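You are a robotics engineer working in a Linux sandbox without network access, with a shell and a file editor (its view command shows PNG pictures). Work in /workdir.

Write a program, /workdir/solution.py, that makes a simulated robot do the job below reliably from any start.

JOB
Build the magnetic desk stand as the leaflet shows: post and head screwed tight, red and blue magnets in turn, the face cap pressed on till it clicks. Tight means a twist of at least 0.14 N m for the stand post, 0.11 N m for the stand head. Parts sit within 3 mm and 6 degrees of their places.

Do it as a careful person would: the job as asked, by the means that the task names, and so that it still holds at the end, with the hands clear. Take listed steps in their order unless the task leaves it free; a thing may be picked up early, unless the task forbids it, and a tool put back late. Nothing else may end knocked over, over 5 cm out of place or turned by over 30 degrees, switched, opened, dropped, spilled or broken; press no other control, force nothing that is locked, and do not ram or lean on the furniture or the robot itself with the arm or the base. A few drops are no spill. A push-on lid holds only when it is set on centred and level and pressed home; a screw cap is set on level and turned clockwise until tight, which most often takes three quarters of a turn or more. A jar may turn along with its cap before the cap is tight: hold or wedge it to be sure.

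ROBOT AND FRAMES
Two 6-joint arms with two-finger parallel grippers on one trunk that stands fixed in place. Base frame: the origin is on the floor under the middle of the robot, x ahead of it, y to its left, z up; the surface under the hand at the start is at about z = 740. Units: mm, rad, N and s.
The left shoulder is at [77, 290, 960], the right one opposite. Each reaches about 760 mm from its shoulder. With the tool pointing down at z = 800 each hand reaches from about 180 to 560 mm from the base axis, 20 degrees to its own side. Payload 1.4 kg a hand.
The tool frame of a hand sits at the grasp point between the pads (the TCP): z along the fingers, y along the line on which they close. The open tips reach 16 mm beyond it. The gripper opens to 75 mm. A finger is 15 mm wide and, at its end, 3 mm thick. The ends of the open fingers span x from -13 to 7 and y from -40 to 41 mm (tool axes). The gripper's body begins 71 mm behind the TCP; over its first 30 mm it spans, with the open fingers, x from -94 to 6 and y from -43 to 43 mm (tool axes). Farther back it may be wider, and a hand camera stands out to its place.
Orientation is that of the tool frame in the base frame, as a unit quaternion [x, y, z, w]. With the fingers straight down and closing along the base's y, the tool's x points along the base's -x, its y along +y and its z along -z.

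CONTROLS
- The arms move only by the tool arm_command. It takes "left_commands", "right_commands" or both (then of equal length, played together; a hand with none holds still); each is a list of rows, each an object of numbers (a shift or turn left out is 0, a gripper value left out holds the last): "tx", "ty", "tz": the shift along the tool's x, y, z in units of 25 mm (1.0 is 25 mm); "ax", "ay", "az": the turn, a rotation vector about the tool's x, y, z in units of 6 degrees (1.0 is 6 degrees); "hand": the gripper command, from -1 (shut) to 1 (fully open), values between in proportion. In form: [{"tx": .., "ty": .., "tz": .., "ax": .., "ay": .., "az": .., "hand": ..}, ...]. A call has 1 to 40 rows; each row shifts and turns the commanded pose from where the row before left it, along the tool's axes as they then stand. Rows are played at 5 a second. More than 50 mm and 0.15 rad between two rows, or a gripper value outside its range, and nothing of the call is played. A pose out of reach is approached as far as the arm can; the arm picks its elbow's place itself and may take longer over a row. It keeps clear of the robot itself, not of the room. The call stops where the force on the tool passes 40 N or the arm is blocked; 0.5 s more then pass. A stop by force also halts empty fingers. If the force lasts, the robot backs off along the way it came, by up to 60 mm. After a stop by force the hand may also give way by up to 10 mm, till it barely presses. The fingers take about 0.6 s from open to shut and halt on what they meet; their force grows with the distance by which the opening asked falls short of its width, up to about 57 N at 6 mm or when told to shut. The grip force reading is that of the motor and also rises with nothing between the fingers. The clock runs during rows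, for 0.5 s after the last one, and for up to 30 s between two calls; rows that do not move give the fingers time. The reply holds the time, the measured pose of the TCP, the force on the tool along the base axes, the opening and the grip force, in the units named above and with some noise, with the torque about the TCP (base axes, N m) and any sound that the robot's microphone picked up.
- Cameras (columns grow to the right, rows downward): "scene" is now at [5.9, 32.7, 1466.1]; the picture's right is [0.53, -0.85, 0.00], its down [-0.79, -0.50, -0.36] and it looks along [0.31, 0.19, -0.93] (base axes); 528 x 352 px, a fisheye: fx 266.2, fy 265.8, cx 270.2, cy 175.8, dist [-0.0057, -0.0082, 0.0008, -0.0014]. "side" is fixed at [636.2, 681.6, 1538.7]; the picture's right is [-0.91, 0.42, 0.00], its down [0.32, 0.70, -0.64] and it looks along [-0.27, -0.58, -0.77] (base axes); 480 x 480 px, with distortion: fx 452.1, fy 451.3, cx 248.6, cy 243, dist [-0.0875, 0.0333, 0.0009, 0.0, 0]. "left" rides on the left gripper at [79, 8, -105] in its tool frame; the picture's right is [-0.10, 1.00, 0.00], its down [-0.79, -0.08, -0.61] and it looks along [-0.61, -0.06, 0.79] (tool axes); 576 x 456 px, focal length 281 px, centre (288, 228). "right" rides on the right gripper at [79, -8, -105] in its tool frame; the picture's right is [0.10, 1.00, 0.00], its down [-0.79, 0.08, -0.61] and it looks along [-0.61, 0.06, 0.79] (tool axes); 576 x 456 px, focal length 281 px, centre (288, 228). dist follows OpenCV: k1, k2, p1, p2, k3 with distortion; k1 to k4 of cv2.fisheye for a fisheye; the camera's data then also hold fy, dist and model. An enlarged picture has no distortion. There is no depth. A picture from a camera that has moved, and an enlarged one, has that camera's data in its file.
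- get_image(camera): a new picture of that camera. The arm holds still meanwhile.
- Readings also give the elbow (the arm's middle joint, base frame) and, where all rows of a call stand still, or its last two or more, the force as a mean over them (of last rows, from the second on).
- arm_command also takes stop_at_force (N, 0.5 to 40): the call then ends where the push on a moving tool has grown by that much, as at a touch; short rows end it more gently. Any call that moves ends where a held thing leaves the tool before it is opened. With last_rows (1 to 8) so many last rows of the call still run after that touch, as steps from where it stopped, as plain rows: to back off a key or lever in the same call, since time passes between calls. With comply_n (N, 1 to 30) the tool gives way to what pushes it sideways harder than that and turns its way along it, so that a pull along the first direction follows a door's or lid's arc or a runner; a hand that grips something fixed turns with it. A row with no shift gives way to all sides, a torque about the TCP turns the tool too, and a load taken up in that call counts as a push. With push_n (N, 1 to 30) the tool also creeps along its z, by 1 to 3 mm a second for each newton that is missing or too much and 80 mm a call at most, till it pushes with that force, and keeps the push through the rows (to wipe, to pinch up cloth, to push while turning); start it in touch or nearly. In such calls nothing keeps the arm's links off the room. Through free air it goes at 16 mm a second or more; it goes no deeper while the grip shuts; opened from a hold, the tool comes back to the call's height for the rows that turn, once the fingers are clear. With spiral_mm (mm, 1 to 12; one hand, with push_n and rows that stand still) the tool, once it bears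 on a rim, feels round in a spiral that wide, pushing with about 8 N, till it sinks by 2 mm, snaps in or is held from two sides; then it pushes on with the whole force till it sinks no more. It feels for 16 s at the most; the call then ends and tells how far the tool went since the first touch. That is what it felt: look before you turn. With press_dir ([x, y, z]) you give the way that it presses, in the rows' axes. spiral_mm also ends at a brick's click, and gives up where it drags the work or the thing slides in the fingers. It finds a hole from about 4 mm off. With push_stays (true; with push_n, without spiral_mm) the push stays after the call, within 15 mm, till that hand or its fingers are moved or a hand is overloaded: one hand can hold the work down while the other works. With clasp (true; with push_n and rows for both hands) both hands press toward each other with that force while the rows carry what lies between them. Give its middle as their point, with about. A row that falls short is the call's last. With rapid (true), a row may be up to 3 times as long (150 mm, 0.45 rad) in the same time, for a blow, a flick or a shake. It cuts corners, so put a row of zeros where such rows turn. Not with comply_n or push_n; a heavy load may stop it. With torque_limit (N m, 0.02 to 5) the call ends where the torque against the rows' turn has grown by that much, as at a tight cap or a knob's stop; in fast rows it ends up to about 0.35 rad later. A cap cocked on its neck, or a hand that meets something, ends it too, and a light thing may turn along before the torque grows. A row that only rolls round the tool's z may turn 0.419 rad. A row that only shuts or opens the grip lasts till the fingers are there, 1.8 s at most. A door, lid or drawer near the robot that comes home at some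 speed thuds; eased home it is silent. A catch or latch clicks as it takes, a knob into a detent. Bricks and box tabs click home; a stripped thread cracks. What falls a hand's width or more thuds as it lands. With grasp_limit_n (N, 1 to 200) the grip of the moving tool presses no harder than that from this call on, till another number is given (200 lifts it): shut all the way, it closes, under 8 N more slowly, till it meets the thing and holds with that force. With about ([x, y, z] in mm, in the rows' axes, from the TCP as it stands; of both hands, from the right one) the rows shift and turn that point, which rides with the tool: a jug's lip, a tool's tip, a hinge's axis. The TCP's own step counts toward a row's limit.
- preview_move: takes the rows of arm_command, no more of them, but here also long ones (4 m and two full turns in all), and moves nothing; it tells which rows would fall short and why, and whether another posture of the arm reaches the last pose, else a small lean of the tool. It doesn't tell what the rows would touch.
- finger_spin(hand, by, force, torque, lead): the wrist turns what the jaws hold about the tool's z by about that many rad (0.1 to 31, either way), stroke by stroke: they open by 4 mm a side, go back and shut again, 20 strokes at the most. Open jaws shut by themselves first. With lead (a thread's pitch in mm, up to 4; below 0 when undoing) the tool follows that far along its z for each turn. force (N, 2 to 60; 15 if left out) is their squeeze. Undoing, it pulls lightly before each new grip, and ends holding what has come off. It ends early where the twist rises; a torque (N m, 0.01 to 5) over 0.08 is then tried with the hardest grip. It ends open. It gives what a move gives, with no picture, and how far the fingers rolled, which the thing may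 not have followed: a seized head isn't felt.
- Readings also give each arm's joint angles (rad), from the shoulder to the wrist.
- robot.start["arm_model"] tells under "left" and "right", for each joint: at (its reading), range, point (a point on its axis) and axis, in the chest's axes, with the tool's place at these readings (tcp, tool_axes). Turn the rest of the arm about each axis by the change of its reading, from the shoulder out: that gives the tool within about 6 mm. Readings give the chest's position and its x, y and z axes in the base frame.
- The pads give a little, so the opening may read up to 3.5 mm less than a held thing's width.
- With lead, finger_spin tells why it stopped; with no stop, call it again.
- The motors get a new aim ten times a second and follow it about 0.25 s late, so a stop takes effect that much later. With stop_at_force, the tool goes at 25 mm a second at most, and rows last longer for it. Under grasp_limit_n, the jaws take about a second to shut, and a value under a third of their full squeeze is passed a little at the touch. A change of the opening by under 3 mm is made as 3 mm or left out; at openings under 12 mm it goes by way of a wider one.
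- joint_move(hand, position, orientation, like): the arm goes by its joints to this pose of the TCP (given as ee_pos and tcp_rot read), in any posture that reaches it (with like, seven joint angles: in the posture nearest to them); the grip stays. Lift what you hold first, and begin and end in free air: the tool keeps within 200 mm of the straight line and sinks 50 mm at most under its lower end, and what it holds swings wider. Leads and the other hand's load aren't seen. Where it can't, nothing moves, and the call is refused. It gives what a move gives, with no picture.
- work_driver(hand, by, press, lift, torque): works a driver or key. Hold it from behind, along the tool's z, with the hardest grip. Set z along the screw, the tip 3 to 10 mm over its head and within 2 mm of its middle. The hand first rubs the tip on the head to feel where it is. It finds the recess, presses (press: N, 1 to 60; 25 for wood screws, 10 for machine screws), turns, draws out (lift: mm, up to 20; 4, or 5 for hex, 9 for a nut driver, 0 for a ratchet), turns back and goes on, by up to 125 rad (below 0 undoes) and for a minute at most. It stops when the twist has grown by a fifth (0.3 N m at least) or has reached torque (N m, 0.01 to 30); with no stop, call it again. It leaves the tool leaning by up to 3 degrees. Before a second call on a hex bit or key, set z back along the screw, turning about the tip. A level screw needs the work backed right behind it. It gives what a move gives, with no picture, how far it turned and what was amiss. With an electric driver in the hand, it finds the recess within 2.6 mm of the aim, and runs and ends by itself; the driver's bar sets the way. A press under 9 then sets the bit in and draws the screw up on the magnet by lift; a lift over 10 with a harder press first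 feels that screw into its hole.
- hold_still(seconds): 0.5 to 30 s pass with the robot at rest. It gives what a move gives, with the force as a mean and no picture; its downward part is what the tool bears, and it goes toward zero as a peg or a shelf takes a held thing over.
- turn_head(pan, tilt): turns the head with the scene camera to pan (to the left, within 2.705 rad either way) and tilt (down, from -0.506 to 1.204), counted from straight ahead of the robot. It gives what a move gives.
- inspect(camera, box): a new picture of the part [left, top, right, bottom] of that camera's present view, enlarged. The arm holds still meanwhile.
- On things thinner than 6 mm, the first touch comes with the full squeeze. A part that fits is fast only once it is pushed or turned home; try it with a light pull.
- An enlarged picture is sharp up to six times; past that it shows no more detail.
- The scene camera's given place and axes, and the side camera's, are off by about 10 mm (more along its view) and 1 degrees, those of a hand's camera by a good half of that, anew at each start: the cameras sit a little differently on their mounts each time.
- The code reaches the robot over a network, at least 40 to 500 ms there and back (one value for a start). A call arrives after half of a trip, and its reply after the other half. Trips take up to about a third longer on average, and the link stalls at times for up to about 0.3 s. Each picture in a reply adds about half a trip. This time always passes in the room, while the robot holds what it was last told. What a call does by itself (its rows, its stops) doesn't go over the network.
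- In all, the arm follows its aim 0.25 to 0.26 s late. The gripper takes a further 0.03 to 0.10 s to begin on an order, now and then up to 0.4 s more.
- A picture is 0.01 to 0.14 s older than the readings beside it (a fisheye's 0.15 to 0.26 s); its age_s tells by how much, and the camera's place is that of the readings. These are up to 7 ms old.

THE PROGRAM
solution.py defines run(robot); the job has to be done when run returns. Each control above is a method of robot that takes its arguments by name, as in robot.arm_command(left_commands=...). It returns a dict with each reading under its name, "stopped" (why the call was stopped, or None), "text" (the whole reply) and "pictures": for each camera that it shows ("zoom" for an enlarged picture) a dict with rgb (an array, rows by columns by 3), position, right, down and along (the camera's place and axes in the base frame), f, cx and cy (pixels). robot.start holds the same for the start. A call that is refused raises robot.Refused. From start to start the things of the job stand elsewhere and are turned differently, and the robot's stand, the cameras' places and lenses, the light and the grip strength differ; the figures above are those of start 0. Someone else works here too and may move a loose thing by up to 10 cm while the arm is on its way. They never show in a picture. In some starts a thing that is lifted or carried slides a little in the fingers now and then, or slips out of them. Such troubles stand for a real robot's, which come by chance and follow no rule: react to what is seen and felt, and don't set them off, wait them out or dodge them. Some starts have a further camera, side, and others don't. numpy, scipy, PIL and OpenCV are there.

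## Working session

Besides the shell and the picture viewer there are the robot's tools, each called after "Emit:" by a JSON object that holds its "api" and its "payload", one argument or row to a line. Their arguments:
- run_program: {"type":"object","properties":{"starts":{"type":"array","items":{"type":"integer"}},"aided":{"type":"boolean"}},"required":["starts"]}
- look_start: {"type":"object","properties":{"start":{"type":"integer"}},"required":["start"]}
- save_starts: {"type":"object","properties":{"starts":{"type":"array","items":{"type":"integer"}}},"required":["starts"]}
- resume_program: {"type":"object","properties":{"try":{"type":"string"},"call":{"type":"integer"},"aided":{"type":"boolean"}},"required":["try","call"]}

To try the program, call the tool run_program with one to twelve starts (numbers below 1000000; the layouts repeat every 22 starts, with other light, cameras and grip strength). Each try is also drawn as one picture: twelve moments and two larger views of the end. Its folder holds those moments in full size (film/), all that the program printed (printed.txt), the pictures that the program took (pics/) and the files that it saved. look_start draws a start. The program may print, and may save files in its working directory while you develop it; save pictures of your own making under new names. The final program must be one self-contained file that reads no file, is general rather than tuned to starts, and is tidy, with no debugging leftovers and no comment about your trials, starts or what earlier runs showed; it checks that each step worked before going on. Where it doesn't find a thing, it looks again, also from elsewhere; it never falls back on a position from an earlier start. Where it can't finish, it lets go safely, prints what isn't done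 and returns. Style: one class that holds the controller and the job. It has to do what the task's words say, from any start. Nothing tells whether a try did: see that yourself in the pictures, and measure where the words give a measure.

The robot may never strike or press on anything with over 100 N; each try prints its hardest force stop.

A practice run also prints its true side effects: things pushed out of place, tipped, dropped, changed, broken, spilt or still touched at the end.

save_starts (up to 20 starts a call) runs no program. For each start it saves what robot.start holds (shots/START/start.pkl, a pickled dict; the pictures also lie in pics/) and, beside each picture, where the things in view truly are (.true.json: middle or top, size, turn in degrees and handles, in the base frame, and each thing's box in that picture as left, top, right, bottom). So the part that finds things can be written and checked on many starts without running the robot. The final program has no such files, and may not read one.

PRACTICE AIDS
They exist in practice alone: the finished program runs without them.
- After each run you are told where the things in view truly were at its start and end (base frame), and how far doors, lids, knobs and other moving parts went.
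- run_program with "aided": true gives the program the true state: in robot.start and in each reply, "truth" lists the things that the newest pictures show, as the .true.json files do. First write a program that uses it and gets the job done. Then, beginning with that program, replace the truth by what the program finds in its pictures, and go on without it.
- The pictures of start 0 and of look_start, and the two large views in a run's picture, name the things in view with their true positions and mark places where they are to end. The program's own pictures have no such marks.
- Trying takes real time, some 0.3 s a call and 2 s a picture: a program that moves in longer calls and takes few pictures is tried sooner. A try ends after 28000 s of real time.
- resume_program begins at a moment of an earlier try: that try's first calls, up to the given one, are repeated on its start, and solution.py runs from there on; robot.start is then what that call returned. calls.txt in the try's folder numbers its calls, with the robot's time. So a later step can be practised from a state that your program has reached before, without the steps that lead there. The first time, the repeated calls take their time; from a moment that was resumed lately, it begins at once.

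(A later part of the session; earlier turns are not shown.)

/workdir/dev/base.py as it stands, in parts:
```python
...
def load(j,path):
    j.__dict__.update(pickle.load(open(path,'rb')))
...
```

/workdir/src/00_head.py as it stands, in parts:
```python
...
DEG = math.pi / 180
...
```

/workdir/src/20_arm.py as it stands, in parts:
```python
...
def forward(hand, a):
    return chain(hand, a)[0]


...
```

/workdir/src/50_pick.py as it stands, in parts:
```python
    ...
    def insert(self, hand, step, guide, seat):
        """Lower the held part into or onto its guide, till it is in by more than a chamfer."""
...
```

```bash
cd /workdir && cat src/50_pick.py src/70_job.py src/90_run.py
```

```text
    # ------------------------------------------------------------ choosing a grip

    def awkwardness(self, hand, T, width, solids):
        """How tight the room is around the tool at T and above it, how strained the arm and how poor its view."""
        a = self.solve(hand, T)
        if not self.within_reach(hand, a, 0.12, width):
            return math.inf
        balls = moved_balls(T, arm_balls(hand, a, width))
        room = gaps(np.vstack([balls + (0, 0, lift, 0) for lift in (0, 12, 30, 60, 110)]), solids)
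        if room.min() < -0.5:
            return math.inf
        strain = np.maximum(np.r_[1.0 - a[2], a[2] - 2.45, np.abs(a[3:]) - (1.25, 0.9, 1.5), 3 * (T[2, 2] + 0.72)], 0)
        eye = (T @ self.lens[hand])[:3, 3]
        blind = hidden(0.35 * eye + 0.65 * apply(T, [TIPS]), eye, BODY + [s for s, r in zip(solids, room) if r < 60])[0]
        unlucky = sum(np.linalg.norm(offset(T, P) / np.repeat((120, 0.6), 3)) < 1 for P in self.mishaps)
        return float(np.sum(np.maximum(7 - room, 0) ** 2) / 4 + 100 * strain @ strain + 2 * (a[4] ** 2 + a[5] ** 2) +
                     40 * blind + 3 * unlucky ** 2)

    def best_turn(self, hand, kind, pose, pitch, width, solids, lean=0.0):
        """The least awkward of the grips around a part at pose: its cost and its yaw.

        With lean, the part is tipped by that much about the line on which the fingers close."""
        yaws = np.arange(0, 360, 180 if kind == "ballast" else 10) * DEG
        grips = [tipped(kind, pose, yaw, lean) @ grip_pose(kind, yaw, pitch) for yaw in yaws]
        return min((self.awkwardness(hand, T, width, solids), yaw) for T, yaw in zip(grips, yaws))

    def plan(self, part, seat, leans=(0,)):
        """The best way to take a part and set it at seat."""
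        kind, grip = part["kind"], GRIPS[part["kind"]]
        there = self.obstacles([part])
        best = Way(math.inf, part)
        for degrees, hand, pose in itertools.product(sorted(range(-60, 66, 5), key=lambda d: abs(d - 10)), SIDE,
                                                     namings(kind, part["pose"])):
            pitch, cost = degrees * DEG, ((degrees - 10) / 9) ** 2 + (hand not in self.out)
            if cost < best.cost:
                here = there + placed(SHAPES[kind]["solids"], pose)
                more, yaw = self.best_turn(hand, kind, pose, pitch, grip.width + 2 * grip.play, here)
                cost += more
            for lean in np.sign(pitch) * np.radians(leans) if cost < best.cost else ():
                more, final = self.best_turn(hand, kind, seat, pitch, grip.width + 4, there, lean)
                if cost + more + 40 * lean ** 2 < best.cost:
                    turn = frame(R=rot_z(final - yaw))
                    best = Way(cost + more + 40 * lean ** 2, part, pose, hand, grip_pose(kind, yaw, pitch),
                               tipped(kind, seat, final, lean) @ turn, seat @ turn)
        return best

    def plan_relay(self, part, seat):
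        """The best way to stand a part up on the mat, rated by the harder of that and of taking it on to its seat."""
        kind, best = part["kind"], Way(math.inf, part)
        hands = sorted(SIDE, key=lambda h: np.linalg.norm(seat[:3, 3] - arm_base(h)))
        for spot in (spot for hand in hands for spot in self.free_spots(hand, span_of(kind) + 8)[::9][:8]):
            way = self.plan(part, frame(spot), LEANS.get(kind, (0,)))
            if way.cost - 25 < best.cost:       # it takes less skill than putting a part in
                cost = max(way.cost - 25, self.plan({**part, "pose": way.rest}, seat).cost)
                best = way._replace(cost=cost) if cost < best.cost else best
            if best.cost < AWKWARD:
                break
        return best

    def grip_from_above(self, part):
        """The least awkward grip across a part that has fallen over: its cost, the hand and the tool's pose."""
        kind, grip, pose = part["kind"], GRIPS[part["kind"]], part["pose"]
        under, solids = apply(pose, (0, 0, grip.middle)) - grip.middle * UP, self.obstacles()
        yaws = range(0, 360, 15 if SHAPES[kind] is MAGNET else 180)
        best = math.inf, None, None
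        for slide, yaw, pitch, hand in itertools.product((0, -3, 3, -6, -8, -10, -12), yaws, range(-40, 45, 5), SIDE):
            cost = slide ** 2 / 5 + wrap(yaw, 90) ** 2 / 70 + abs(pitch) / 10
            if cost < best[0]:
                T = frame(under, rot_z(heading(pose[:3, 2]) + yaw * DEG)) @ frame((slide, 0, 0))
                T = T @ grip_pose(kind, 0, pitch * DEG, min(grip.height, grip.middle - 3.5))
                cost += self.awkwardness(hand, T, grip.width + 2 * grip.play, solids)
                best = (cost, hand, T) if cost < best[0] else best
        return best

    def plan_shift(self, part):
        """The best way to lift a part that has fallen over as it lies, and lay it down where it can be stood up."""
        kind, grip, pose, best = part["kind"], GRIPS[part["kind"]], part["pose"], Way(math.inf, part)
        cost, hand, T = self.grip_from_above(part)
        if hand is None:
            return best
        hold, middle, solids = inverse(pose) @ T, middle_of(kind, pose), self.obstacles()
        under = np.r_[middle[:2], part_points(kind, pose)[:, 2].min()]
        for spot, turn in itertools.product(self.free_spots(hand, span_of(kind) + 30)[::9][:4], (0, 45, -45, 90, -90)):
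            goal = shifted(turned(pose, rot_z(turn * DEG), middle), spot - under)
            both = cost + self.awkwardness(hand, goal @ hold, grip.width + 12, solids)
            if max(both - 25, AWKWARD) < best.cost:
                both = max(both, self.plan({**part, "pose": goal}, frame(spot), LEANS.get(kind, (0,))).cost)
                best = Way(both - 25, part, pose, hand, hold, goal, goal) if both - 25 < best.cost else best
        return best

    def detour(self, direct, seat):
        """A way over the mat that is much less awkward than the direct way to a seat, or None."""
        way = self.plan_relay(direct.part, seat)
        if tilt_of(direct.part["pose"]) > 25 * DEG:
            shift = self.plan_shift(direct.part)
            way = shift if shift.cost < way.cost - 15 else way
        return way if way.cost < direct.cost - 15 else None

    # ------------------------------------------------------------ picking up and setting down

    def see_part(self, hand, part, doubt):
        """Measure a loose part's pose through the hand's camera. From afar it was hard to tell how a small one lies."""
        kind, shape, old = part["kind"], SHAPES[part["kind"]], part["pose"]
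        under = middle_of(kind, old) * (1, 1, 0) + UP * part_points(kind, old)[:, 2].min()
        others = [shifted(T, under) for T in sum(rests(kind), []) if kind in COLOURS and doubt > 10]
        view = self.screened(self.look(hand, part_points(kind, old), doubt + 4), part)
        fits = [find_shape(view, shape, poses, doubt, spread(doubt, doubt, 4, 5, 5, 10)) for poses in ([old], others) if poses]
        seen, info, share = max(fits, key=lambda fit: fit[2] + 0.05 * (fit is fits[0]))
        if share < LEAST_SHARE[kind]:
            self.parts = [p for p in self.parts if p is not part]
            raise Trouble("the %s is not where it was" % kind)
        moved = middle_of(kind, seen) - middle_of(kind, old)
        if part.pop("charted", False) and np.linalg.norm(moved) < 7:
            seen = self.learn(view, seen, info, shifted(seen, -moved), (1.5, 1.5, 1.5, 90, 90, 90))
        rest = self.settled(view, kind, seen)
        if self.on_stand(part) or not 0 < abs(rest[2, 3] - seen[2, 3]) < 7:
            rest = seen
        elif abs(rest[2, 2]) > 0.9999:
            seen = self.learn(view, seen, info, rest, (50, 50, 0.5, 0.6, 0.6, 90))
            rest = self.settled(view, kind, seen)
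            rest = fit_shape(self.screened(view, part), shape, seen, (rest, spread(9, 9, 0.6, 0.3, 0.3, 9)), (4, 3, 2))[0]
        else:
            rest = shifted(rest, (seen[:3, 3] - rest[:3, 3]) / 2)
        part["pose"] = like(kind, rest, old)

    def on_stand(self, part):
        return np.linalg.norm((part["pose"] - self.foot["pose"])[:2, 3]) < 30

    def approach(self, way):
        """Hover over a part and look at it; tells whether it lies so that the planned grip still fits."""
        part, hand = way.part, way.hand
        kind, grip = part["kind"], GRIPS[part["kind"]]
        part["pose"] = way.pose
        self.travel(hand, self.above(hand, way.pose @ way.hold, TIPS, self.rise_over(way)), max(grip.width + 2 * grip.play, 40))
        self.see_part(hand, part, 14)
        return (np.linalg.norm(offset(way.pose, part["pose"])[3:]) < 12 * DEG and
                self.awkwardness(hand, part["pose"] @ way.hold, grip.width + 2 * grip.play, self.obstacles()) < math.inf)

    @staticmethod
    def rise_over(way):
        """How far over its grip the tool has to be for the fingertips to be well clear of the part."""
        kind, pose = way.part["kind"], way.part["pose"]
        return part_points(kind, pose)[:, 2].max() - apply(pose @ way.hold, TIPS)[2] + 20

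    def pick(self, way):
        part, hand = way.part, way.hand
        kind, grip = part["kind"], GRIPS[part["kind"]]

        def goal(lift=0.0):
            return shifted(part["pose"] @ way.hold, lift * UP)

        over = self.rise_over(way) - 10
        self.steer(hand, self.above(hand, goal(), TIPS, over), pace=10, width=grip.width + 2 * grip.play)
        self.trim(hand, goal(over), TIPS, 1.2, 4.0)
        self.glide(hand, goal(2), TIPS)
        self.see_part(hand, part, 4)
        self.trim(hand, goal(), TIPS, 0.7, 1.0)
        self.set_jaws(hand, 0, grip.squeeze)
        if not -4.5 < self.opening(hand) - grip.width < (1.5 if way.rest[2, 2] > 0.99 else 5):
            raise Trouble("the fingers did not close on the %s" % kind)
        grasp = inverse(self.tool(hand)) @ part["pose"]
        middle = apply(grasp, (0, 0, grip.middle))
        across = grasp[:3, 1] * np.sign(grasp[1, 1]) if kind == "ballast" else np.cross(grasp[:3, 2], np.cross((0, 1, 0), grasp[:3, 2]))
        part["grasp"] = shifted(turned(grasp, rot_between(across, (0, 1, 0)), middle), (0, -middle[1], 0))
        self.held = part
        self.glide(hand, shifted(self.tool(hand), (60 if self.on_stand(part) else 25) * UP), TIPS)

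    def let_go(self, hand, play, rise):
        part = self.held
        part["pose"] = self.tool(hand) @ part["grasp"]
        self.play(hand, [self.slack(hand)], rest=1)
        self.set_jaws(hand, GRIPS[part["kind"]].width + 2 * play)
        self.held = None
        self.glide(hand, shifted(self.tool(hand), rise * UP), TIPS)

    def set_down(self, hand, goal, rest):
        """Put the held part on the mat at goal and let it go, to come to rest."""
        part = self.held
        T = goal @ inverse(part["grasp"])
        self.travel(hand, self.above(hand, T, TIPS, 22))
        self.glide(hand, shifted(T, -5 * UP), TIPS, 4, touching=True)
        self.let_go(hand, 6, np.ptp(part_points(part["kind"], goal)[:, 2]) + 15)
        part["pose"] = shifted(rest, (part["pose"] - goal)[:3, 3] * (1, 1, 0))

    def examine(self, part, swing):
        """Have a closer look at a part from above."""
        place = middle_of(part["kind"], part["pose"])
        for hand in sorted(SIDE, key=lambda h: np.linalg.norm(place - arm_base(h))):
            a = self.stance(hand, place, 170, swing, 0)
            if a is not None:
                self.travel(hand, a, 75)
                return self.see_part(hand, part, 14)

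    def fetch(self, step):
        """Take up a part for a step. Returns the hand, the part's guide, and its seat on that guide."""
        for swing in np.radians((0, 40, -40) * 3):
            if not self.loose(step.kind):
                self.search(step.kind)
            (guide, seat), ways = self.seat_for(step), []
            for part in sorted(self.loose(step.kind), key=lambda p: np.linalg.norm(p["pose"][:3, 3] - guide["pose"][:3, 3])):
                if all(way.cost > 6 for way in ways):
                    ways.append(self.plan(part, guide["pose"] @ seat))
            way = min(ways, key=lambda w: w.cost)
            detours = (self.detour(w, guide["pose"] @ seat) for w in ways if w.cost == way.cost > AWKWARD)
            detour = next(filter(None, detours), None)
            if detour:
                if self.approach(detour):
                    self.pick(detour)
                    self.set_down(detour.hand, detour.goal, detour.rest)
            elif way.cost == math.inf:
                self.examine(way.part, swing)
            elif self.approach(way):
                self.pick(way)
                return way.hand, guide, inverse(guide["pose"]) @ way.goal
        raise Trouble("the %s cannot be taken" % step.kind)

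    # ------------------------------------------------------------ putting in

    def see_stand(self, view, guide, doubt, but=None, leaning=False):
        """Measure a built-in part's pose. The stand is loose on the mat, so all of it is taken to have moved along.

        An arm that is leaning on the stand bends, so that the camera's height is less sure."""
        old, shown = guide["pose"], [p for p in self.built() if p is not but]
        stand = joined([(SHAPES[p["kind"]], inverse(old) @ p["pose"]) for p in shown])
        firm = spread(1, 1, 3, 0.5, 0.5, 3) if leaning else spread(doubt / 2, doubt / 2, 0.8, 0.3, 0.3, 3)
        poses = [shifted(old, -bend * UP) for bend in ((0, 1.5, 3) if leaning else (0,))]
        pose, _, share = find_shape(self.screened(view, *shown), stand, poses, doubt, firm)
        if doubt > 50 or share < (0.7 if guide["kind"] == "head" else 0.45):
            turns = [pose @ frame(R=rot_z(a * DEG)) for a in (range(0, 360, 8) if doubt > 50 else range(-25, 31, 5))]
            other, _, more = find_shape(view, stand, turns, min(doubt + 8, 25), firm)
            pose, share = (other, more) if more > share + 0.08 else (pose, share)
        if share < 0.35:
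            raise Trouble("the stand is not seen")
        move = frame((*pose[:2, 3], 0), rot_z(offset(old, pose)[5])) @ frame((*-old[:2, 3], 0))
        for part in self.built():
            part["pose"] = move @ part["pose"]
        return fit_shape(self.screened(view, guide), SHAPES[guide["kind"]], pose,
                         (pose, spread(0.5, 0.5, 0.5, 0.2, 0.2, 1)), (3, 2))[0]

    def watch(self, hand, guide, seat, doubt, leaning=False):
        """Look at the held part and at the part it goes onto. Returns the seat, given on that part, as it is seen."""
        part = self.held
        shape, held = SHAPES[part["kind"]], self.tool(hand) @ part["grasp"]
        points = np.r_[part_points(part["kind"], held), part_points(guide["kind"], guide["pose"])]
        view = self.screened(self.look(hand, points[np.abs(points[:, 2] - held[2, 3]) < 70], 4), part)
        turn = np.kron(np.eye(2), part["grasp"][:3, :3])
        seen, _, share = find_shape(view, shape, [held], doubt, turn.T @ spread(1.0, 0.3, 0.7, 0.7, 2, 0.7) @ turn)
        slid, _, more = find_shape(view, shape, [held], 8, turn.T @ spread(4, 0.3, 4, 1, 8, 1) @ turn, deep=6)
        if max(share, more) < 0.35:
            raise Trouble("the %s is not seen in the hand" % part["kind"])
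        part["grasp"] = inverse(self.tool(hand)) @ (slid if more > share + 0.08 else seen)
        return self.see_stand(view, guide, doubt + 5, leaning=leaning) @ seat

    def insert(self, hand, step, guide, seat):
        """Lower the held part into or onto its guide, till it is in by more than a chamfer."""
        part = self.held
        at = guide["pose"] @ seat

        def goal(height, aside=0.0):
            away = unit((at[:3, 3] - (self.tool(hand) @ self.lens[hand])[:3, 3]) * (1, 1, 0))
            return shifted(at @ frame((0, 0, height)) @ inverse(part["grasp"]), aside * away)

        def tip():
            return part["grasp"][:3, 3]

        self.travel(hand, self.above(hand, goal(step.entry), tip(), step.clear + 14 - step.entry))
        at = self.watch(hand, guide, seat, 6)
        stood = guide["pose"][:3, 3]
        for aside in (0, -0.8, 0.6):      # the camera judges distance least well
            self.glide(hand, goal(step.hover), tip())
            self.trim(hand, goal(step.entry), tip(), 0.6)
            at = self.watch(hand, guide, seat, 2)
            self.trim(hand, goal(step.entry - 0.5, aside), tip(), 0.25)
            self.sink(hand, self.height_over(hand, goal(step.entry - 9), tip()))
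            for _ in range(3):
                at = self.watch(hand, guide, seat, 2, leaning=True)
                height = self.height_over(hand, goal(0), tip())
                if height < step.inside and np.linalg.norm(offset(at, self.tool(hand) @ part["grasp"])[:2]) < step.inside + 1:
                    return at
                self.wiggle(hand, goal(0), tip(), max(height - step.inside + 0.5, 1.6))
                if self.height_over(hand, goal(0), tip()) > max(height - 1.5, step.inside):
                    break
            self.glide(hand, shifted(self.tool(hand), (22 + max(step.entry - height, 0)) * UP), TIPS)
            if np.linalg.norm(guide["pose"][:3, 3] - stood) > 12:
                break
        raise Trouble("the %s does not go in" % part["kind"])

    def seat_for(self, step):
        count = len(self.built(step.kind))
        x, y = 0, 0
        if step.kind == "ballast":
            x = (23, -23)[count]
        elif step.kind in ("red", "blue"):
            x, y = POCKETS[2 * count + (step.kind == "blue")]
        return self.built(step.guide)[0], frame((x, y, step.height))

    def sits(self, hand, part, guide, seat, within=2.0):
        """Tell whether a part that was let go has come to lie in its seat."""
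        kind, shape = part["kind"], SHAPES[part["kind"]]
        part["pose"] = guide["pose"] @ seat
        points = np.r_[part_points(kind, part["pose"]), part_points(guide["kind"], guide["pose"])]
        view = self.look(hand, points[np.abs(points[:, 2] - part["pose"][2, 3]) < 70], 6)
        at = self.see_stand(view, guide, 7, part) @ seat
        poses = [at @ frame((0, 0, rise)) for rise in (0, 3, 6, 9)]
        fits = [fit_shape(self.screened(view, part), shape, T, (T, spread(1, 1, 1.5, 2, 2, 5)), (7, 5, 3, 2)) for T in poses]
        seen, _, share = max(fits, key=lambda fit: fit[2] + 0.04 * (fit is fits[0]))
        askew, _, more = find_shape(view, shape, poses[1:2], 10, spread(6, 6, 4, 10, 10, 10))
        seen, share = (askew, more) if more > share + 0.15 else (seen, share)
        part["pose"] = guide["pose"] @ seat @ inverse(at) @ seen
        miss, ray = seen[:3, 3] - at[:3, 3], unit(at[:3, 3] - view["pose"][:3, 3])
        return share > 0.4 and np.linalg.norm(miss - 0.7 * ray * (miss @ ray)) < within and tilt_of(inverse(at) @ seen) < 5 * DEG

    def confirm(self, hand, part, guide, seat, within=2.0):
        """Make sure that a part is in its seat; if it does not seem so, look again from other sides."""
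        for swing in (None, 35, -35):
            a = swing and self.stance(hand, (guide["pose"] @ seat)[:3, 3], 170, swing * DEG, 15 * DEG)
            if a is not None:
                self.travel(hand, a, 60)
            if self.sits(hand, part, guide, seat, within):
                return
        raise Trouble("the %s does not sit right" % part["kind"])

    def place(self, step):
        hand, guide, seat = self.fetch(step)
        part, self.clicked = self.held, False
        at = self.insert(hand, step, guide, seat)
        self.glide(hand, at @ frame((0, 0, -3)) @ inverse(part["grasp"]), part["grasp"][:3, 3], 4, touching=True)
        self.let_go(hand, 4, 25)
        self.confirm(hand, part, guide, seat, 2 if step.kind in COLOURS else 2.6)
        part["built"] = True

    # ------------------------------------------------------------ the job

    def release(self):
        """After a mishap: put down what is still held and lift the hands clear."""
        for hand in sorted(self.out):
            if self.held and self.opening(hand) > GRIPS[self.held["kind"]].width - 5:
                self.put_aside(hand)
            elif self.held:
                self.parts = [p for p in self.parts if p is not self.held]
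                self.held = None
            else:
                self.play(hand, [self.slack(hand)], rest=1)
                self.set_jaws(hand, min(self.opening(hand) + 12, 75))
            self.glide(hand, shifted(self.tool(hand), 40 * UP), TIPS)

    def put_aside(self, hand):
        part, kind = self.held, self.held["kind"]
        self.glide(hand, shifted(self.tool(hand), 45 * UP), TIPS)
        solids = self.obstacles()
        spots = self.free_spots(hand, span_of(kind) + 8)[::7][:6]
        poses = [frame(spot, rot_z(yaw * DEG)) for spot in spots for yaw in range(0, 360, 15)]
        goal = min(poses, key=lambda T: self.awkwardness(hand, T @ inverse(part["grasp"]), GRIPS[kind].width + 12, solids))
        self.set_down(hand, goal, goal)

    def persist(self, action, *details):
        """Do something, and try it again after a mishap."""
        self.mishaps = []
        for attempt in range(8):
            try:
                if attempt:
                    self.release()
                    self.survey()
                return action(*details)
            except (Trouble, self.robot.Refused) as trouble:
                last = trouble
                self.mishaps += [self.tool(hand) for hand in self.out]
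        raise Trouble(str(last))

    def build(self, number):
        """Do one step of the leaflet, or what is left of it."""
        step = STEPS[number]
        if len(self.built(step.kind)) < STEPS[:number + 1].count(step):
            self.place(step)
        if step.kind in SCREWS:
            self.tighten(step)
        if step.kind == "cap":
            self.press(step)

    def withdraw(self):
        for hand in sorted(self.out):
            self.park(hand)

    def run(self):
        done = 0
        try:
            self.persist(self.survey)
            for hand in ("right", "left"):
                self.persist(self.calibrate, hand)
            self.place_platform()
            while done < len(STEPS):
                self.persist(self.build, done)
                done += 1
            print("The desk stand is built.")
        except Trouble as trouble:
            print("Stopped because %s. Not done: %s." % (trouble, ", ".join(step.kind for step in STEPS[done:])))
        for action in (self.release, self.withdraw)[done == len(STEPS):]:
            try:
                action()
            except (Trouble, self.robot.Refused) as trouble:
                print("The hands are not clear: %s." % trouble)


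def run(robot):
    DeskStandJob(robot).run()
```

```bash
cd /workdir && cat dev/base.py dev/t8.py dev/t9.py && cat tools/lg.sh tools/st.py tools/ed.py && ls runs | tail -20
```

```text
import pickle,time,os,sys
np.set_printoptions(precision=2,suppress=True,linewidth=200)
KIND={'stand foot':'foot','ballast weight':'ballast','foot cover':'cover','trim ring':'ring','stand post':'post','stand head':'head','red magnet':'red','blue magnet':'blue','face cap':'cap'}
LOG=open('log.txt','w')
def say(*a):
    LOG.write(' '.join(('%.2f'%x if isinstance(x,float) else str(x)) for x in a)+'\n');LOG.flush()
VIEWS=[];_fit=fit_shape;_make=make_view
os.makedirs('v',exist_ok=True)
def retire(v):
    if 'rgb' not in v:return
    im=v['rgb'].copy()
    for i,((n,T,s,px,_),col) in enumerate(zip(v['fits'].values(),[(255,0,255),(255,255,0),(0,255,255),(255,128,0)]*20)):
        for p in px: cv2.circle(im,tuple(np.round(p*16).astype(int)),10,col,-1,cv2.LINE_AA,4)
        cv2.putText(im,'%s %.2f'%(n,s),(5,30+16*i),0,.5,col)
    cv2.imwrite('v/%03d.jpg'%v['n'],im[...,::-1])
    pickle.dump({**{k:x for k,x in v.items() if k not in('lab','edges','maps','rgb')},'png':cv2.imencode('.png',v['rgb'])[1]},open('v/%03d.pkl'%v['n'],'wb'))
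    for k in('lab','edges','maps','rgb','screens'):v.pop(k,None)
def make_view(p,pose):
    v=_make(p,pose);v['n']=len(VIEWS);v['fits']={};VIEWS.append(v)
    for o in VIEWS[:-3]:retire(o)
    return v
def name_of(shape):
    return next((k for k,s in SHAPES.items() if s is shape),'stand' if 'pieces' in shape else 'other')
def fit_shape(view,shape,T,prior,*a,**k):
    r=_fit(view,shape,T,prior,*a,**k);n=name_of(shape)
    if 'fits' in view:
        key=(n,tuple(np.round(prior[0][:2,3]/25)) if n in('red','ballast') else 0)
        if r[2]>view['fits'].get(key,(0,0,-1))[2]:view['fits'][key]=(n,r[0],r[2],seen_edges(view,shape,r[0],7)[1],list(view['screens']))
    return r
WR=[]
def dump(j):
    pickle.dump(WR,open('wr.pkl','wb'))
    for v in VIEWS:retire(v)
class Spy:
    def __init__(s,r):s.r=r;s.start=r.start;s.Refused=r.Refused;s.n=0
    def __getattr__(s,k):
        f=getattr(s.r,k)
        def g(**kw):
            s.n+=1;r=f(**kw);s.last=r
            t=[l for l in r['text'].split('\n') if any(w in l.lower() for w in('sound','click','thud','crack','heard','short','stopped'))]
            if t or r.get('stopped'):say('  !call',s.n,k,r.get('stopped'),t)
            return r
        return g
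STATE=('aim','lag','errors','sightings','lens','out','held','parts','foot','pallet','bench')
def save(j,tag):
    pickle.dump({'call':j.robot.n,**{k:v for k,v in j.__dict__.items() if k not in('robot','now')}},open('state_%s.pkl'%tag,'wb'));say('STATE',tag,'call',j.robot.n)
def load(j,path):
    j.__dict__.update(pickle.load(open(path,'rb')))
def begin(robot,run=None,tag=None):
    global AIDED
    AIDED='truth' in robot.start;robot=Spy(robot)
    if run is None:return DeskStandJob(robot)
    import glob
    j=DeskStandJob.__new__(DeskStandJob);j.robot=robot;load(j,glob.glob('/workdir/runs/%s*/state_%s.pkl'%(run,tag))[0]);robot.n=j.__dict__.pop('call',29)
    j.now=robot.hold_still(seconds=0.5)
    if not hasattr(j,'optics'):j.optics={h:(281.,np.array([576.,456.])) for h in SIDE}
    return j
def true_of(j,kind):
    return [(t['centre'],t['yaw'],t['tilt']) for t in j.robot.last.get('truth',[]) if KIND.get(t['name'])==kind]
def from_truth(j,s):
    sys.path.insert(0,'/workdir/tools');from truth import truth
    for t in truth(s%22):
        c=np.array(t['centre'])
        if t['name']=='desk stand pallet':j.pallet=frame((c[0],c[1],MAT))
        if t['name'] in KIND:
            k=KIND[t['name']];yaw=t['yaw']*DEG+(math.pi/2 if k in('ballast','foot') else 0)
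            j.parts.append(dict(kind=k,pose=frame((c[0],c[1],t['foot_top_z'][0]),rot_z(yaw)),built=k=='foot'))
    j.foot=next(p for p in j.parts if p['kind']=='foot')
    box=lambda lo,hi:hull(apply(j.pallet,corners(lo,hi)))
    j.bench=[box((-210,-900,-300),(700,900,-12)),box((-150,-350,-12),(150,350,0)),hull(apply(j.pallet,[(x,y,z) for y in(-300,370) for x,z in((175,-12),(320,230),(450,230),(450,-12))]))]
def trace(cls,name,after):
    f=getattr(cls,name)
    def g(self,*a,**k):
        n=self.robot.n;r=f(self,*a,**k)
        try:after(self,r,self.robot.n-n,*a,**k)
        except Exception as e:say('trace',name,repr(e))
        return r
    setattr(cls,name,g)
def off(A,B):
    e=offset(A,B);return np.r_[e[:3],e[3:]/DEG]
def woff(A,B):
    return np.r_[B[:3,3]-A[:3,3],rot_log(B[:3,:3]@A[:3,:3].T)/DEG]
def fits():
    v=VIEWS[-1];return 'v%d '%v['n']+' '.join('%s %.2f'%(f[0],f[2]) for f in v['fits'].values())
J=DeskStandJob
trace(J,'trim',lambda j,r,n,h,T,pt,*a,**k:say('   trim',n,r,apply(j.tool(h),pt)-apply(T,pt)) if VERB>1 or n>11 else 0)
trace(J,'see_part',lambda j,r,n,h,p,d,o=():say(' see',fits(),p['pose'][:3,3],'tilt',tilt_of(p['pose'])/DEG) if VERB else 0)
trace(J,'watch',lambda j,r,n,h,g,s,d,**k:say(' watch',fits(),'guide',woff(g['pose']@s,r)[:3],'held',woff(r,j.tool(h)@j.held['grasp']),'grasp',j.held['grasp'][:3,3]) if VERB else 0)
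trace(J,'pick',lambda j,r,n,w:say('PICK',w.part['kind'],w.hand,'cost',float(w.cost),'pitch',round(math.degrees(math.atan2(np.cross(w.hold[:3,1],UP)@w.hold[:3,2],-w.hold[2,2]))),'lean',round(tilt_of(w.goal)/DEG),'at',w.pose[:3,3].round(),'calls',n,'open',j.opening(w.hand),'grasp',w.part['grasp'][:3,3],'#',j.robot.n))
trace(J,'calibrate',lambda j,r,n,h:n and say('CAL',h,len(j.sightings[h]),'res',np.abs([off(k,j.tool(h,a)@rel) for a,rel,k,W in j.sightings[h]]).max(0),'off',j.errors[h][5:11]/DEG,'lens',j.lens[h][:3,3]))
VERB=2
trace(J,'steer',lambda j,r,n,h,goal,free=ALL_JOINTS,*a,**k:say('   steer miss',(j.angles(h)-goal)*free/DEG,'at',goal,'#',j.robot.n) if not k.get('touching') and np.abs((j.angles(h)-goal)*free).max()>1.8*DEG else 0)
VERB=1
trace(J,'play',lambda j,r,n,h,*a,**k:WR.append((h,j.aim[h].copy(),j.angles(h),j.now[h+'_wrist_force'],j.now[h+'_moment'],j.held and j.held['kind'])))
trace(J,'sits',lambda j,r,n,h,p,g,s,w=2:say('SITS',r,p['kind'],fits(),off(g['pose']@s,p['pose']),'foot',j.foot['pose'][:2,3],heading(j.foot['pose'][:3,0])/DEG,true_of(j,'foot')))
def _st(j,r,n,h,p,T,ax,span,step,push,enough):
    cops=[]
    for w in WR[-n:-1][::max(1,(n-1)//3)]:
        P=j.tool(h,w[2]);R=rot_z(heading(np.cross(P[:3,1],UP)));Mf=w[4]+np.cross((P[:3,3]-(*ax[:2],MAT))/1000,w[3])
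        cops.append('%d,%d'%tuple((R.T@np.cross(UP,Mf))[:2]/(w[3][2]+3.5)*1000))
    say(' stroke %d'%(r[0]/DEG),'p%d'%push,' '.join('%d'%(100*t) for t in r[1]),'/%d'%(100*enough),'Fz %d'%WR[-2][3][2],'cop',' '.join(cops),'b',j.brace[:2].round(1),'at',ax[:2].round(1),'left %.1f'%(p['pose'][2,3]-j.built({'post':'foot','head':'post'}[p['kind']])[0]['pose'][2,3]-SCREWS[p['kind']].home),'#',j.robot.n)
trace(J,'stroke',_st)
trace(J,'wiggle',lambda j,r,n,h,T,p,d:say('  wiggle',n,j.held['kind'],'sank %.1f of %.1f'%(forward(h,WR[-n-1][2])[2,3]-forward(h,WR[-1][2])[2,3],d),j.now[h+'_wrist_force']))
trace(J,'press',lambda j,r,n,s:say('PRESSED',n,[w[3] for w in WR[-5:-2]],fits()))
trace(J,'see_screw',lambda j,r,n,h,p,g:say(' screw',fits(),'left',r[1]) if VERB>1 else 0)
trace(J,'plan_strokes',lambda j,r,n,h,p,z:say('strokes',r[0],r[1],np.array(r[2:])/DEG))
_lg=J.let_go
def let_go(j,h,*a):
    p=j.held;say(' release',p['kind'],'z %.1f'%((j.tool(h)@p['grasp'])[2,3]-MAT),j.now[h+'_wrist_force']);_lg(j,h,*a)
J.let_go=let_go
AIDED=False
trace(J,'take_stock',lambda j,r,n,v:say('STOCK v%d'%v['n'],' '.join('%s%s%s'%(p['kind'],tuple(int(x) for x in p['pose'][:2,3]),'t%d'%(tilt_of(p['pose'])/DEG) if tilt_of(p['pose'])>.1 else '') for p in j.loose()).replace(', ',','),'#',j.robot.n))
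trace(J,'set_down',lambda j,r,n,h,p,q:say('SETDOWN',h,p[:3,3],'#',j.robot.n))
class Trouble(RuntimeError):
    def __init__(s,m):super().__init__(m);say('TROUBLE',m,fits() if VIEWS else '')
START=int(os.getcwd().split('start')[-1])
trace(J,'build',lambda j,r,n,i:say('BUILT',i,STEPS[i].kind,'#',j.robot.n))
trace(J,'calibrate',lambda j,r,n,h:h=='left' and save(j,'cal'))
def run(robot):
    j=begin(robot)
    try:j.run();say('END',j.robot.n)
    finally:dump(j);say('lag',j.lag['left']/DEG,j.lag['right']/DEG,'kick',j.kick['left'].ravel()/DEG)
# forced drops, to test the recovery
DROPS={23+22:{'post':0.0,'cap':0.5},25:{'head':0.5,'ring':0.6},26:{'cover':0.5,'post':0.6,'red':0.97},31:{'cap':0.9,'head':0.0,'ballast':0.95},39:{'ring':0.95,'blue':0.8,'head':0.9},40:{},41:{}}.get(START,{})
_travel=J.travel
def travel(j,h,goal,width=None):
    k=j.held and j.held['kind']
    if k in DROPS:
        f=DROPS.pop(k);legs=[]
        j.steer=lambda h,b,**kw:legs.append(b)
        _travel(j,h,goal,width);del j.steer
        if f:
            legs=[j.angles(h)]+legs;i=int(np.argmax([abs(b[0]-a[0])+abs(b[5]-a[5])+abs(b[2]-a[2]) for a,b in zip(legs,legs[1:])]))
            for b in legs[1:i+1]+[legs[i]+(legs[i+1]-legs[i])*f]:j.steer(h,b,pace=25)
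        say('DROP',k,(j.tool(h)@j.held['grasp'])[:3,3].round(),'#',j.robot.n)
        j.set_jaws(h,GRIPS[k].width+5);j.set_jaws(h,0)
        raise Trouble('dropped')
    return _travel(j,h,goal,width)
J.travel=travel
#!/bin/bash
# usage: lg.sh run_start [grep pattern]
cut -c1-${W:-200} /workdir/runs/$1/log.txt | sed 's/\.0\([],]\)/\1/g; s/  */ /g' | grep -E "${2:-.}"
import sys;sys.path.insert(0,'/workdir/tools')
from plan import *
def state(run,upto=0,tag='cal'):
    """job as saved after calibration, with the first steps built"""
    j=DeskStandJob.__new__(DeskStandJob);j.__dict__.update(pickle.load(open('/workdir/runs/%s/state_%s.pkl'%(run,tag),'rb')))
    j.mishaps=[];j.bench=[PLATFORM]+j.bench[-5:]
    for step in STEPS[:upto]:
        g,seat=j.seat_for(step);p=min(j.loose(step.kind),key=lambda p:tilt_of(p['pose']))
        p['built']=True;p['pose']=shifted(g['pose']@seat,-5.7*UP*(step.kind in SCREWS))
    return j
def why(j,h,T,w,solids):
    a=j.solve(h,T)
    bad=np.where((a<JOINT_LOW+.12)|(a>JOINT_HIGH-.12))[0]
    if len(bad):return 'j%d'%bad[0]
    if body_room(h,a,w)<=0:return 'B'
    if not j.within_reach(h,a,.12,w):return 'b'
    c=j.awkwardness(h,T,w,solids)
    return 'X' if c==math.inf else '%d'%c
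def sub(path,old,new):
    s=open(path).read()
    assert s.count(old)==1,(path,s.count(old),old)
    open(path,'w').write(s.replace(old,new))
def between(path,a,b,new):
    s=open(path).read()
    i=s.index(a);j=s.index(b,i) if b else len(s)
    open(path,'w').write(s[:i]+new+s[j:])
035_start10
035_start14
035_start2
035_start20
035_start5
036_start10
036_start24
036_start27
036_start36
036_start37
037_start28
037_start30
037_start33
037_start35
037_start38
038_start25
038_start26
038_start31
038_start39
038_start45
```

```bash
cd /workdir && grep -n -i "trouble\|lined" runs/038_start39/printed.txt | head -20; grep -n -i "trouble\|thud" runs/038_start31/printed.txt | head -40
```

```text
(no output)
```

```bash
cd /workdir && W=220 tools/lg.sh 038_start39 . | grep -n -B12 -A8 "lined"; echo ------; W=220 tools/lg.sh 038_start31 . | tail -45
```

```text
34- watch v44 cover 0.67 stand 0.82 foot 0.82 guide [-0.03 -0.01 0.16] held [-0.22 0.36 19.01 -0.27 0.72 -0.2 ] grasp [ 3.16 -0.08 30.69]
35- release cover z 10.0 [-1.8, 0.6, 1]
36-SITS True cover v45 stand 0.73 foot 0.73 cover 0.62 [-0.26 0.43 0.01 0.29 -0.34 -0.01] foot [431.18 101.95] 1.18 []
37-BUILT 2 cover # 182
38- see v46 ring 0.81 [308.94 366.72 751.35] tilt 0.04
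39- see v47 ring 0.84 [308.6 367.19 751.46] tilt 0.11
40-PICK ring left cost 10.32 pitch 10 lean 0 at [310. 367. 751.] calls 6 open 22.50 grasp [ 2.77 0. 19.2 ] # 192
41-DROP ring [429. 120. 840.] # 194
42-TROUBLE dropped v47 ring 0.84
43-STOCK v49 head(467,-30) cap(489,-167) post(461,239) ring(389,214) red(565,-46) red(408,-76) red(355,-164) blue(295,-165) blue(300,-34) blue(240,161) # 205
44- see v50 ring 0.85 [388.85 216.3 751.28] tilt 0.05
45- see v51 ring 0.81 [388.84 216.12 751.41] tilt 0.08
46:TROUBLE the hand cannot be lined up v51 ring 0.81
47-STOCK v53 head(467,-30) cap(489,-167) post(461,239) ring(389,214) red(565,-46) red(408,-76) red(355,-164) blue(295,-165) blue(300,-34) blue(240,162) # 235
48- see v54 ring 0.83 [388.65 214.02 751.24] tilt 0.02
49- see v55 ring 0.85 [388.86 213.84 751.32] tilt 0.05
50-PICK ring left cost 12.31 pitch 10 lean 0 at [389. 215. 751.] calls 15 open 22.90 grasp [ 2.16 0. 19.21] # 253
51- watch v56 ring 0.92 stand 0.64 foot 0.77 guide [ 0. -0.1 -0.19] held [-0.11 1.3 36.34 -0.37 -0.76 0.11] grasp [ 1.87 -0. 19.18]
52- watch v57 ring 0.91 stand 0.62 foot 0.73 guide [-0.04 -0.08 0.21] held [ 1.92 -1.13 28.22 -0.42 -1.03 -0.07] grasp [ 1.86 0.02 19.23]
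53- watch v58 ring 0.92 stand 0.63 foot 0.74 guide [ 0.14 0.05 -0.74] held [-1.25 0.54 13.54 0.58 0.67 -0.09] grasp [ 1.87 0.03 19.2 ]
54- wiggle 1 ring sank 7.8 of 7.5 [-0.7, 0.1, 0.5]
------
BUILT 9 blue # 836
 see v134 red 0.75 red 0.75 [ 244.96 -111.95 751.85] tilt 0.06
 see v135 red 0.74 [ 244.46 -111.76 751.81] tilt 0.09
PICK blue left cost 23.34 pitch 20 lean 0 at [ 245. -113. 752.] calls 9 open 10.60 grasp [ 6.2 0. 23.56] # 848
 watch v136 red 0.80 stand 0.61 head 0.82 guide [-0.04 -0.04 -0.64] held [ 2.01 0.94 26.27 -0.86 -1.89 0.72] grasp [ 5.02 0. 23.38]
 watch v137 red 0.75 stand 0.56 head 0.79 guide [-0.02 0.02 -0.28] held [ 0.69 0.01 10.75 -0.1 -0.14 0.1 ] grasp [ 5.07 -0.02 23.41]
 watch v138 red 0.71 stand 0.53 head 0.77 guide [-0.01 -0. -1.32] held [-0.04 0.09 4.03 0.2 0.66 -0.01] grasp [ 5.05 -0.02 23.41]
 wiggle 1 blue sank 3.0 of 1.9 [-2.1, 1.7, 3.1]
 watch v139 red 0.70 stand 0.53 head 0.75 guide [ 0.01 0.01 -1.37] held [-0.02 0.72 1.15 0.27 0.88 -0.1 ] grasp [ 4.9 -0.01 23.35]
 release blue z 147.6 [-2.2, 1.3, 1.8]
SITS True blue v140 stand 0.57 head 0.78 red 0.75 [-0.05 -0.07 0.7 -0.4 0.05 0. ] foot [429.67 34.91] -178.96 []
BUILT 10 blue # 870
 see v141 red 0.80 red 0.52 [ 286.31 -228.4 752.01] tilt 0.08
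 see v142 red 0.73 [ 286.23 -228.4 751.98] tilt 0.12
PICK blue left cost 24.47 pitch 25 lean 0 at [ 286. -228. 752.] calls 12 open 10.70 grasp [ 7.63 0. 24.2 ] # 886
 watch v143 red 0.87 stand 0.67 head 0.83 guide [ 0.06 -0.01 -0.81] held [-3.56 -6.09 29.62 -1.99 -1.81 -0.47] grasp [ 6.78 -0.09 23.96]
 watch v144 red 0.81 stand 0.61 head 0.81 guide [ 0.01 -0.02 -0.38] held [ 1.12 -0.75 14.55 -0.43 -0.88 -0.25] grasp [ 6.81 -0.09 23.92]
 watch v145 red 0.75 stand 0.55 head 0.78 guide [-0.05 -0.06 -1.06] held [-0.64 0.39 0.58 0.71 0.66 -0.25] grasp [ 6.79 -0.12 23.88]
 release blue z 147.2 [-1.7, 1.4, 1.7]
SITS True blue v146 stand 0.60 head 0.80 red 0.73 [ 0.15 0.05 0.33 -0.36 0.3 -0.01] foot [433.36 40.11] -179.00 []
BUILT 11 blue # 911
 see v147 cap 0.73 [ 518.74 -234.9 751.97] tilt 0.07
 see v148 cap 0.70 [ 518.37 -234.42 751.93] tilt 0.11
PICK cap right cost 6.55 pitch 20 lean 0 at [ 515. -233. 752.] calls 8 open 57.20 grasp [ 5.44 -0. 21.53] # 924
DROP cap [438. 7. 945.] # 926
 !call 927 arm_command None ['heard: thud']
TROUBLE dropped v148 cap 0.70
STOCK v150 cap(523,41)t16 # 937
TROUBLE the cap is not where it was v151 cap 0.12
STOCK v153 cap(522,39)t16 # 951
 !call 953 arm_command None ['heard: thud, thud']
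TROUBLE the cap is not where it was v154 cap 0.12
STOCK v156 cap(521,40)t16 # 965
TROUBLE the cap is not where it was v157 cap 0.11
STOCK v159 cap(521,40)t16 # 979
TROUBLE the cap is not where it was v160 cap 0.11
STOCK v162 cap(521,40)t16 # 993
TROUBLE the cap is not where it was v163 cap 0.11
STOCK v165 cap(521,40)t16 # 1007
TROUBLE the cap is not where it was v166 cap 0.11
STOCK v168 cap(521,40)t16 # 1022
TROUBLE the cap is not where it was v169 cap 0.11
TROUBLE the cap is not where it was v169 cap 0.11
END 1031
lag [0.18 1.27 0.85 0.69 0.7 0.74] [0.33 1.25 1. 0.73 0.65 0.81] kick [1. 2.43 2. 1.63 1.12 1.44 1. 2.53 2. 0.52 0.96 1.3 ]
```

```bash
cd /workdir && sed -n 203,228p runs/038_start39/calls.txt | cut -c1-200; cat > /tmp/a.py <<'E'
import sys;sys.path.insert(0,'/workdir/tools')
from st import *
def wr(run):
    W=pickle.load(open('/workdir/runs/%s/wr.pkl'%run,'rb'))
    return W
W=wr('038_start39')
calls=[l for l in open('/workdir/runs/038_start39/calls.txt')]
idx=[i+1 for i,l in enumerate(calls) if 'arm_command' in l]
print(len(W),len(idx),calls[0][:200])
np.set_printoptions(precision=2,suppress=True,linewidth=200)
for n,w in zip(idx,W):
    if 205<n<232: print(n,w[0],(w[1]-w[2])/DEG,w[2]/DEG,forward(w[0],w[2])[:3,3],w[3])
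E
python3 /tmp/a.py
```

```text
203 410.0 s inspect
204 410.2 s inspect
205 410.5 s inspect
206 418.7 s arm_command
207 422.0 s arm_command
208 422.2 s inspect
209 424.9 s arm_command
210 426.3 s arm_command
211 428.5 s arm_command
212 428.6 s inspect
213 430.6 s arm_command
214 432.1 s arm_command
215 433.6 s arm_command
216 435.1 s arm_command
217 436.6 s arm_command
218 438.1 s arm_command
219 440.0 s arm_command
220 441.9 s arm_command
221 443.7 s arm_command
222 445.8 s arm_command
223 447.6 s arm_command
224 449.5 s arm_command
225 450.6 s arm_command
226 452.1 s arm_command
227 455.2 s arm_command
228 458.3 s arm_command
799 799 1 1.7 s arm_command

206 left [-0.3  -0.72  0.99 -1.07  0.82 -0.64] [-15.08 -19.94 119.65  63.03   1.63  -9.  ] [263.62 242.94 983.45] [0.5, 0.9, 0.9]
207 left [ 0.32  0.87  0.24 -0.57  0.01  0.13] [-14.98  22.32 122.69  18.18   1.62  -9.13] [385.84 210.5  795.16] [0.1, -0.6, 0.6]
209 left [ 0.36  1.02 -0.94 -0.9   0.02  0.54] [-14.81  23.93 122.2   16.98   1.6   -8.43] [389.87 210.94 788.57] [-3.1, 0.8, 1.1]
210 left [ 0.35 -0.19 -0.23 -0.44 -0.02  0.04] [-14.81  23.85 122.21  17.42   1.62  -8.47] [388.23 211.41 788.77] [-0.8, -0.3, 0.1]
211 left [ 0.25  1.13 -0.26 -0.6  -0.03 -0.82] [-14.71  26.29 122.25  15.22   1.66  -8.62] [389.84 211.59 775.97] [-2.0, 0.1, 2.4]
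213 left [ 0.24 -0.24 -0.17  0.1  -0.02 -0.01] [-14.7   26.26 122.2   15.12   1.67  -8.61] [390.71 211.48 776.37] [-0.4, 0.0, 1.8]
214 left [ 0.22 -0.27 -0.23  0.09  0.15 -0.  ] [-14.68  26.27 122.21  15.03   1.52  -8.61] [390.91 211.07 776.35] [-0.1, -0.1, 0.8]
215 left [ 0.25 -0.28 -0.24  0.11 -0.08  0.01] [-14.7   26.28 122.23  14.91   1.6   -8.62] [391.23 211.09 776.27] [0.4, -0.1, 1.0]
216 left [ 0.22 -0.28 -0.21  0.01  0.1  -0.04] [-14.68  26.28 122.22  14.9    1.5   -8.58] [391.3  210.94 776.28] [-1.1, -0.7, 1.9]
217 left [ 0.25 -0.48  0.08  0.   -0.18  0.03] [-14.7   26.5  121.91  14.9    1.68  -8.61] [392.91 210.9  776.17] [0.2, 0.2, -0.1]
218 left [ 0.22 -0.31 -0.06 -0.09  0.29 -0.03] [-14.68  26.53 121.75  14.99   1.39  -8.58] [393.41 210.07 776.52] [-1.0, -1.2, 1.5]
219 left [ 0.22 -0.58  0.33 -0.43 -0.43 -0.1 ] [-14.68  26.84 121.2   15.42   1.82  -8.48] [394.89 211.07 776.52] [0.9, 0.2, 0.4]
220 left [ 0.23 -0.32 -0.04  0.    0.55 -0.01] [-14.67  26.89 121.03  15.42   1.27  -8.47] [395.59 209.25 776.91] [1.6, -0.5, 1.1]
221 left [ 0.24 -0.4  -0.1  -0.15 -0.64  0.01] [-14.69  27.02 120.9   15.57   1.91  -8.48] [395.89 210.98 776.54] [1.2, -0.5, 0.8]
222 left [ 0.3  -0.36 -0.03  0.02  0.42  0.12] [-14.75  27.11 120.71  15.55   1.48  -8.61] [396.61 209.03 776.74] [-0.2, 0.7, 0.6]
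223 left [ 0.24 -0.5   0.09 -0.13 -0.59 -0.13] [-14.69  27.33 120.4   15.69   2.07  -8.48] [398.08 210.87 776.48] [0.2, -0.1, 1.3]
224 left [ 0.28 -0.25 -0.19 -0.02  0.47  0.03] [-14.72  27.31 120.37  15.7    1.6   -8.51] [397.94 209.3  776.74] [1.2, -0.8, 0.8]
225 left [ 0.24 -0.26 -0.21 -0.02  0.1   0.08] [-14.69  27.3  120.36  15.72   1.5   -8.58] [397.91 209.15 776.81] [1.4, -0.8, -0.2]
226 left [ 0.27 -0.27 -0.24  0.12 -0.    0.01] [-14.72  27.3  120.38  15.59   1.5   -8.59] [398.26 208.87 776.83] [0.6, -0.8, 0.2]
227 left [ 0.33 -1.37 -0.04  0.95  0.01 -0.09] [-14.61  19.83 120.2   20.69   1.5   -8.5 ] [399.34 209.31 817.76] [1.7, -0.9, -1.1]
228 left [ 0.26 -0.03  0.43  1.06  0.02 -0.07] [-14.54 -20.26 119.55  59.56   1.47  -8.43] [278.42 241.13 987.34] [0.7, -0.6, 0.4]
229 left [ 0.5   0.67 -1.1   0.66 -0.93  0.82] [ 49.81   0.35 104.17  75.52   0.15  -0.1 ] [207.92 475.67 980.33] [-0.9, -2.3, -1.3]
```

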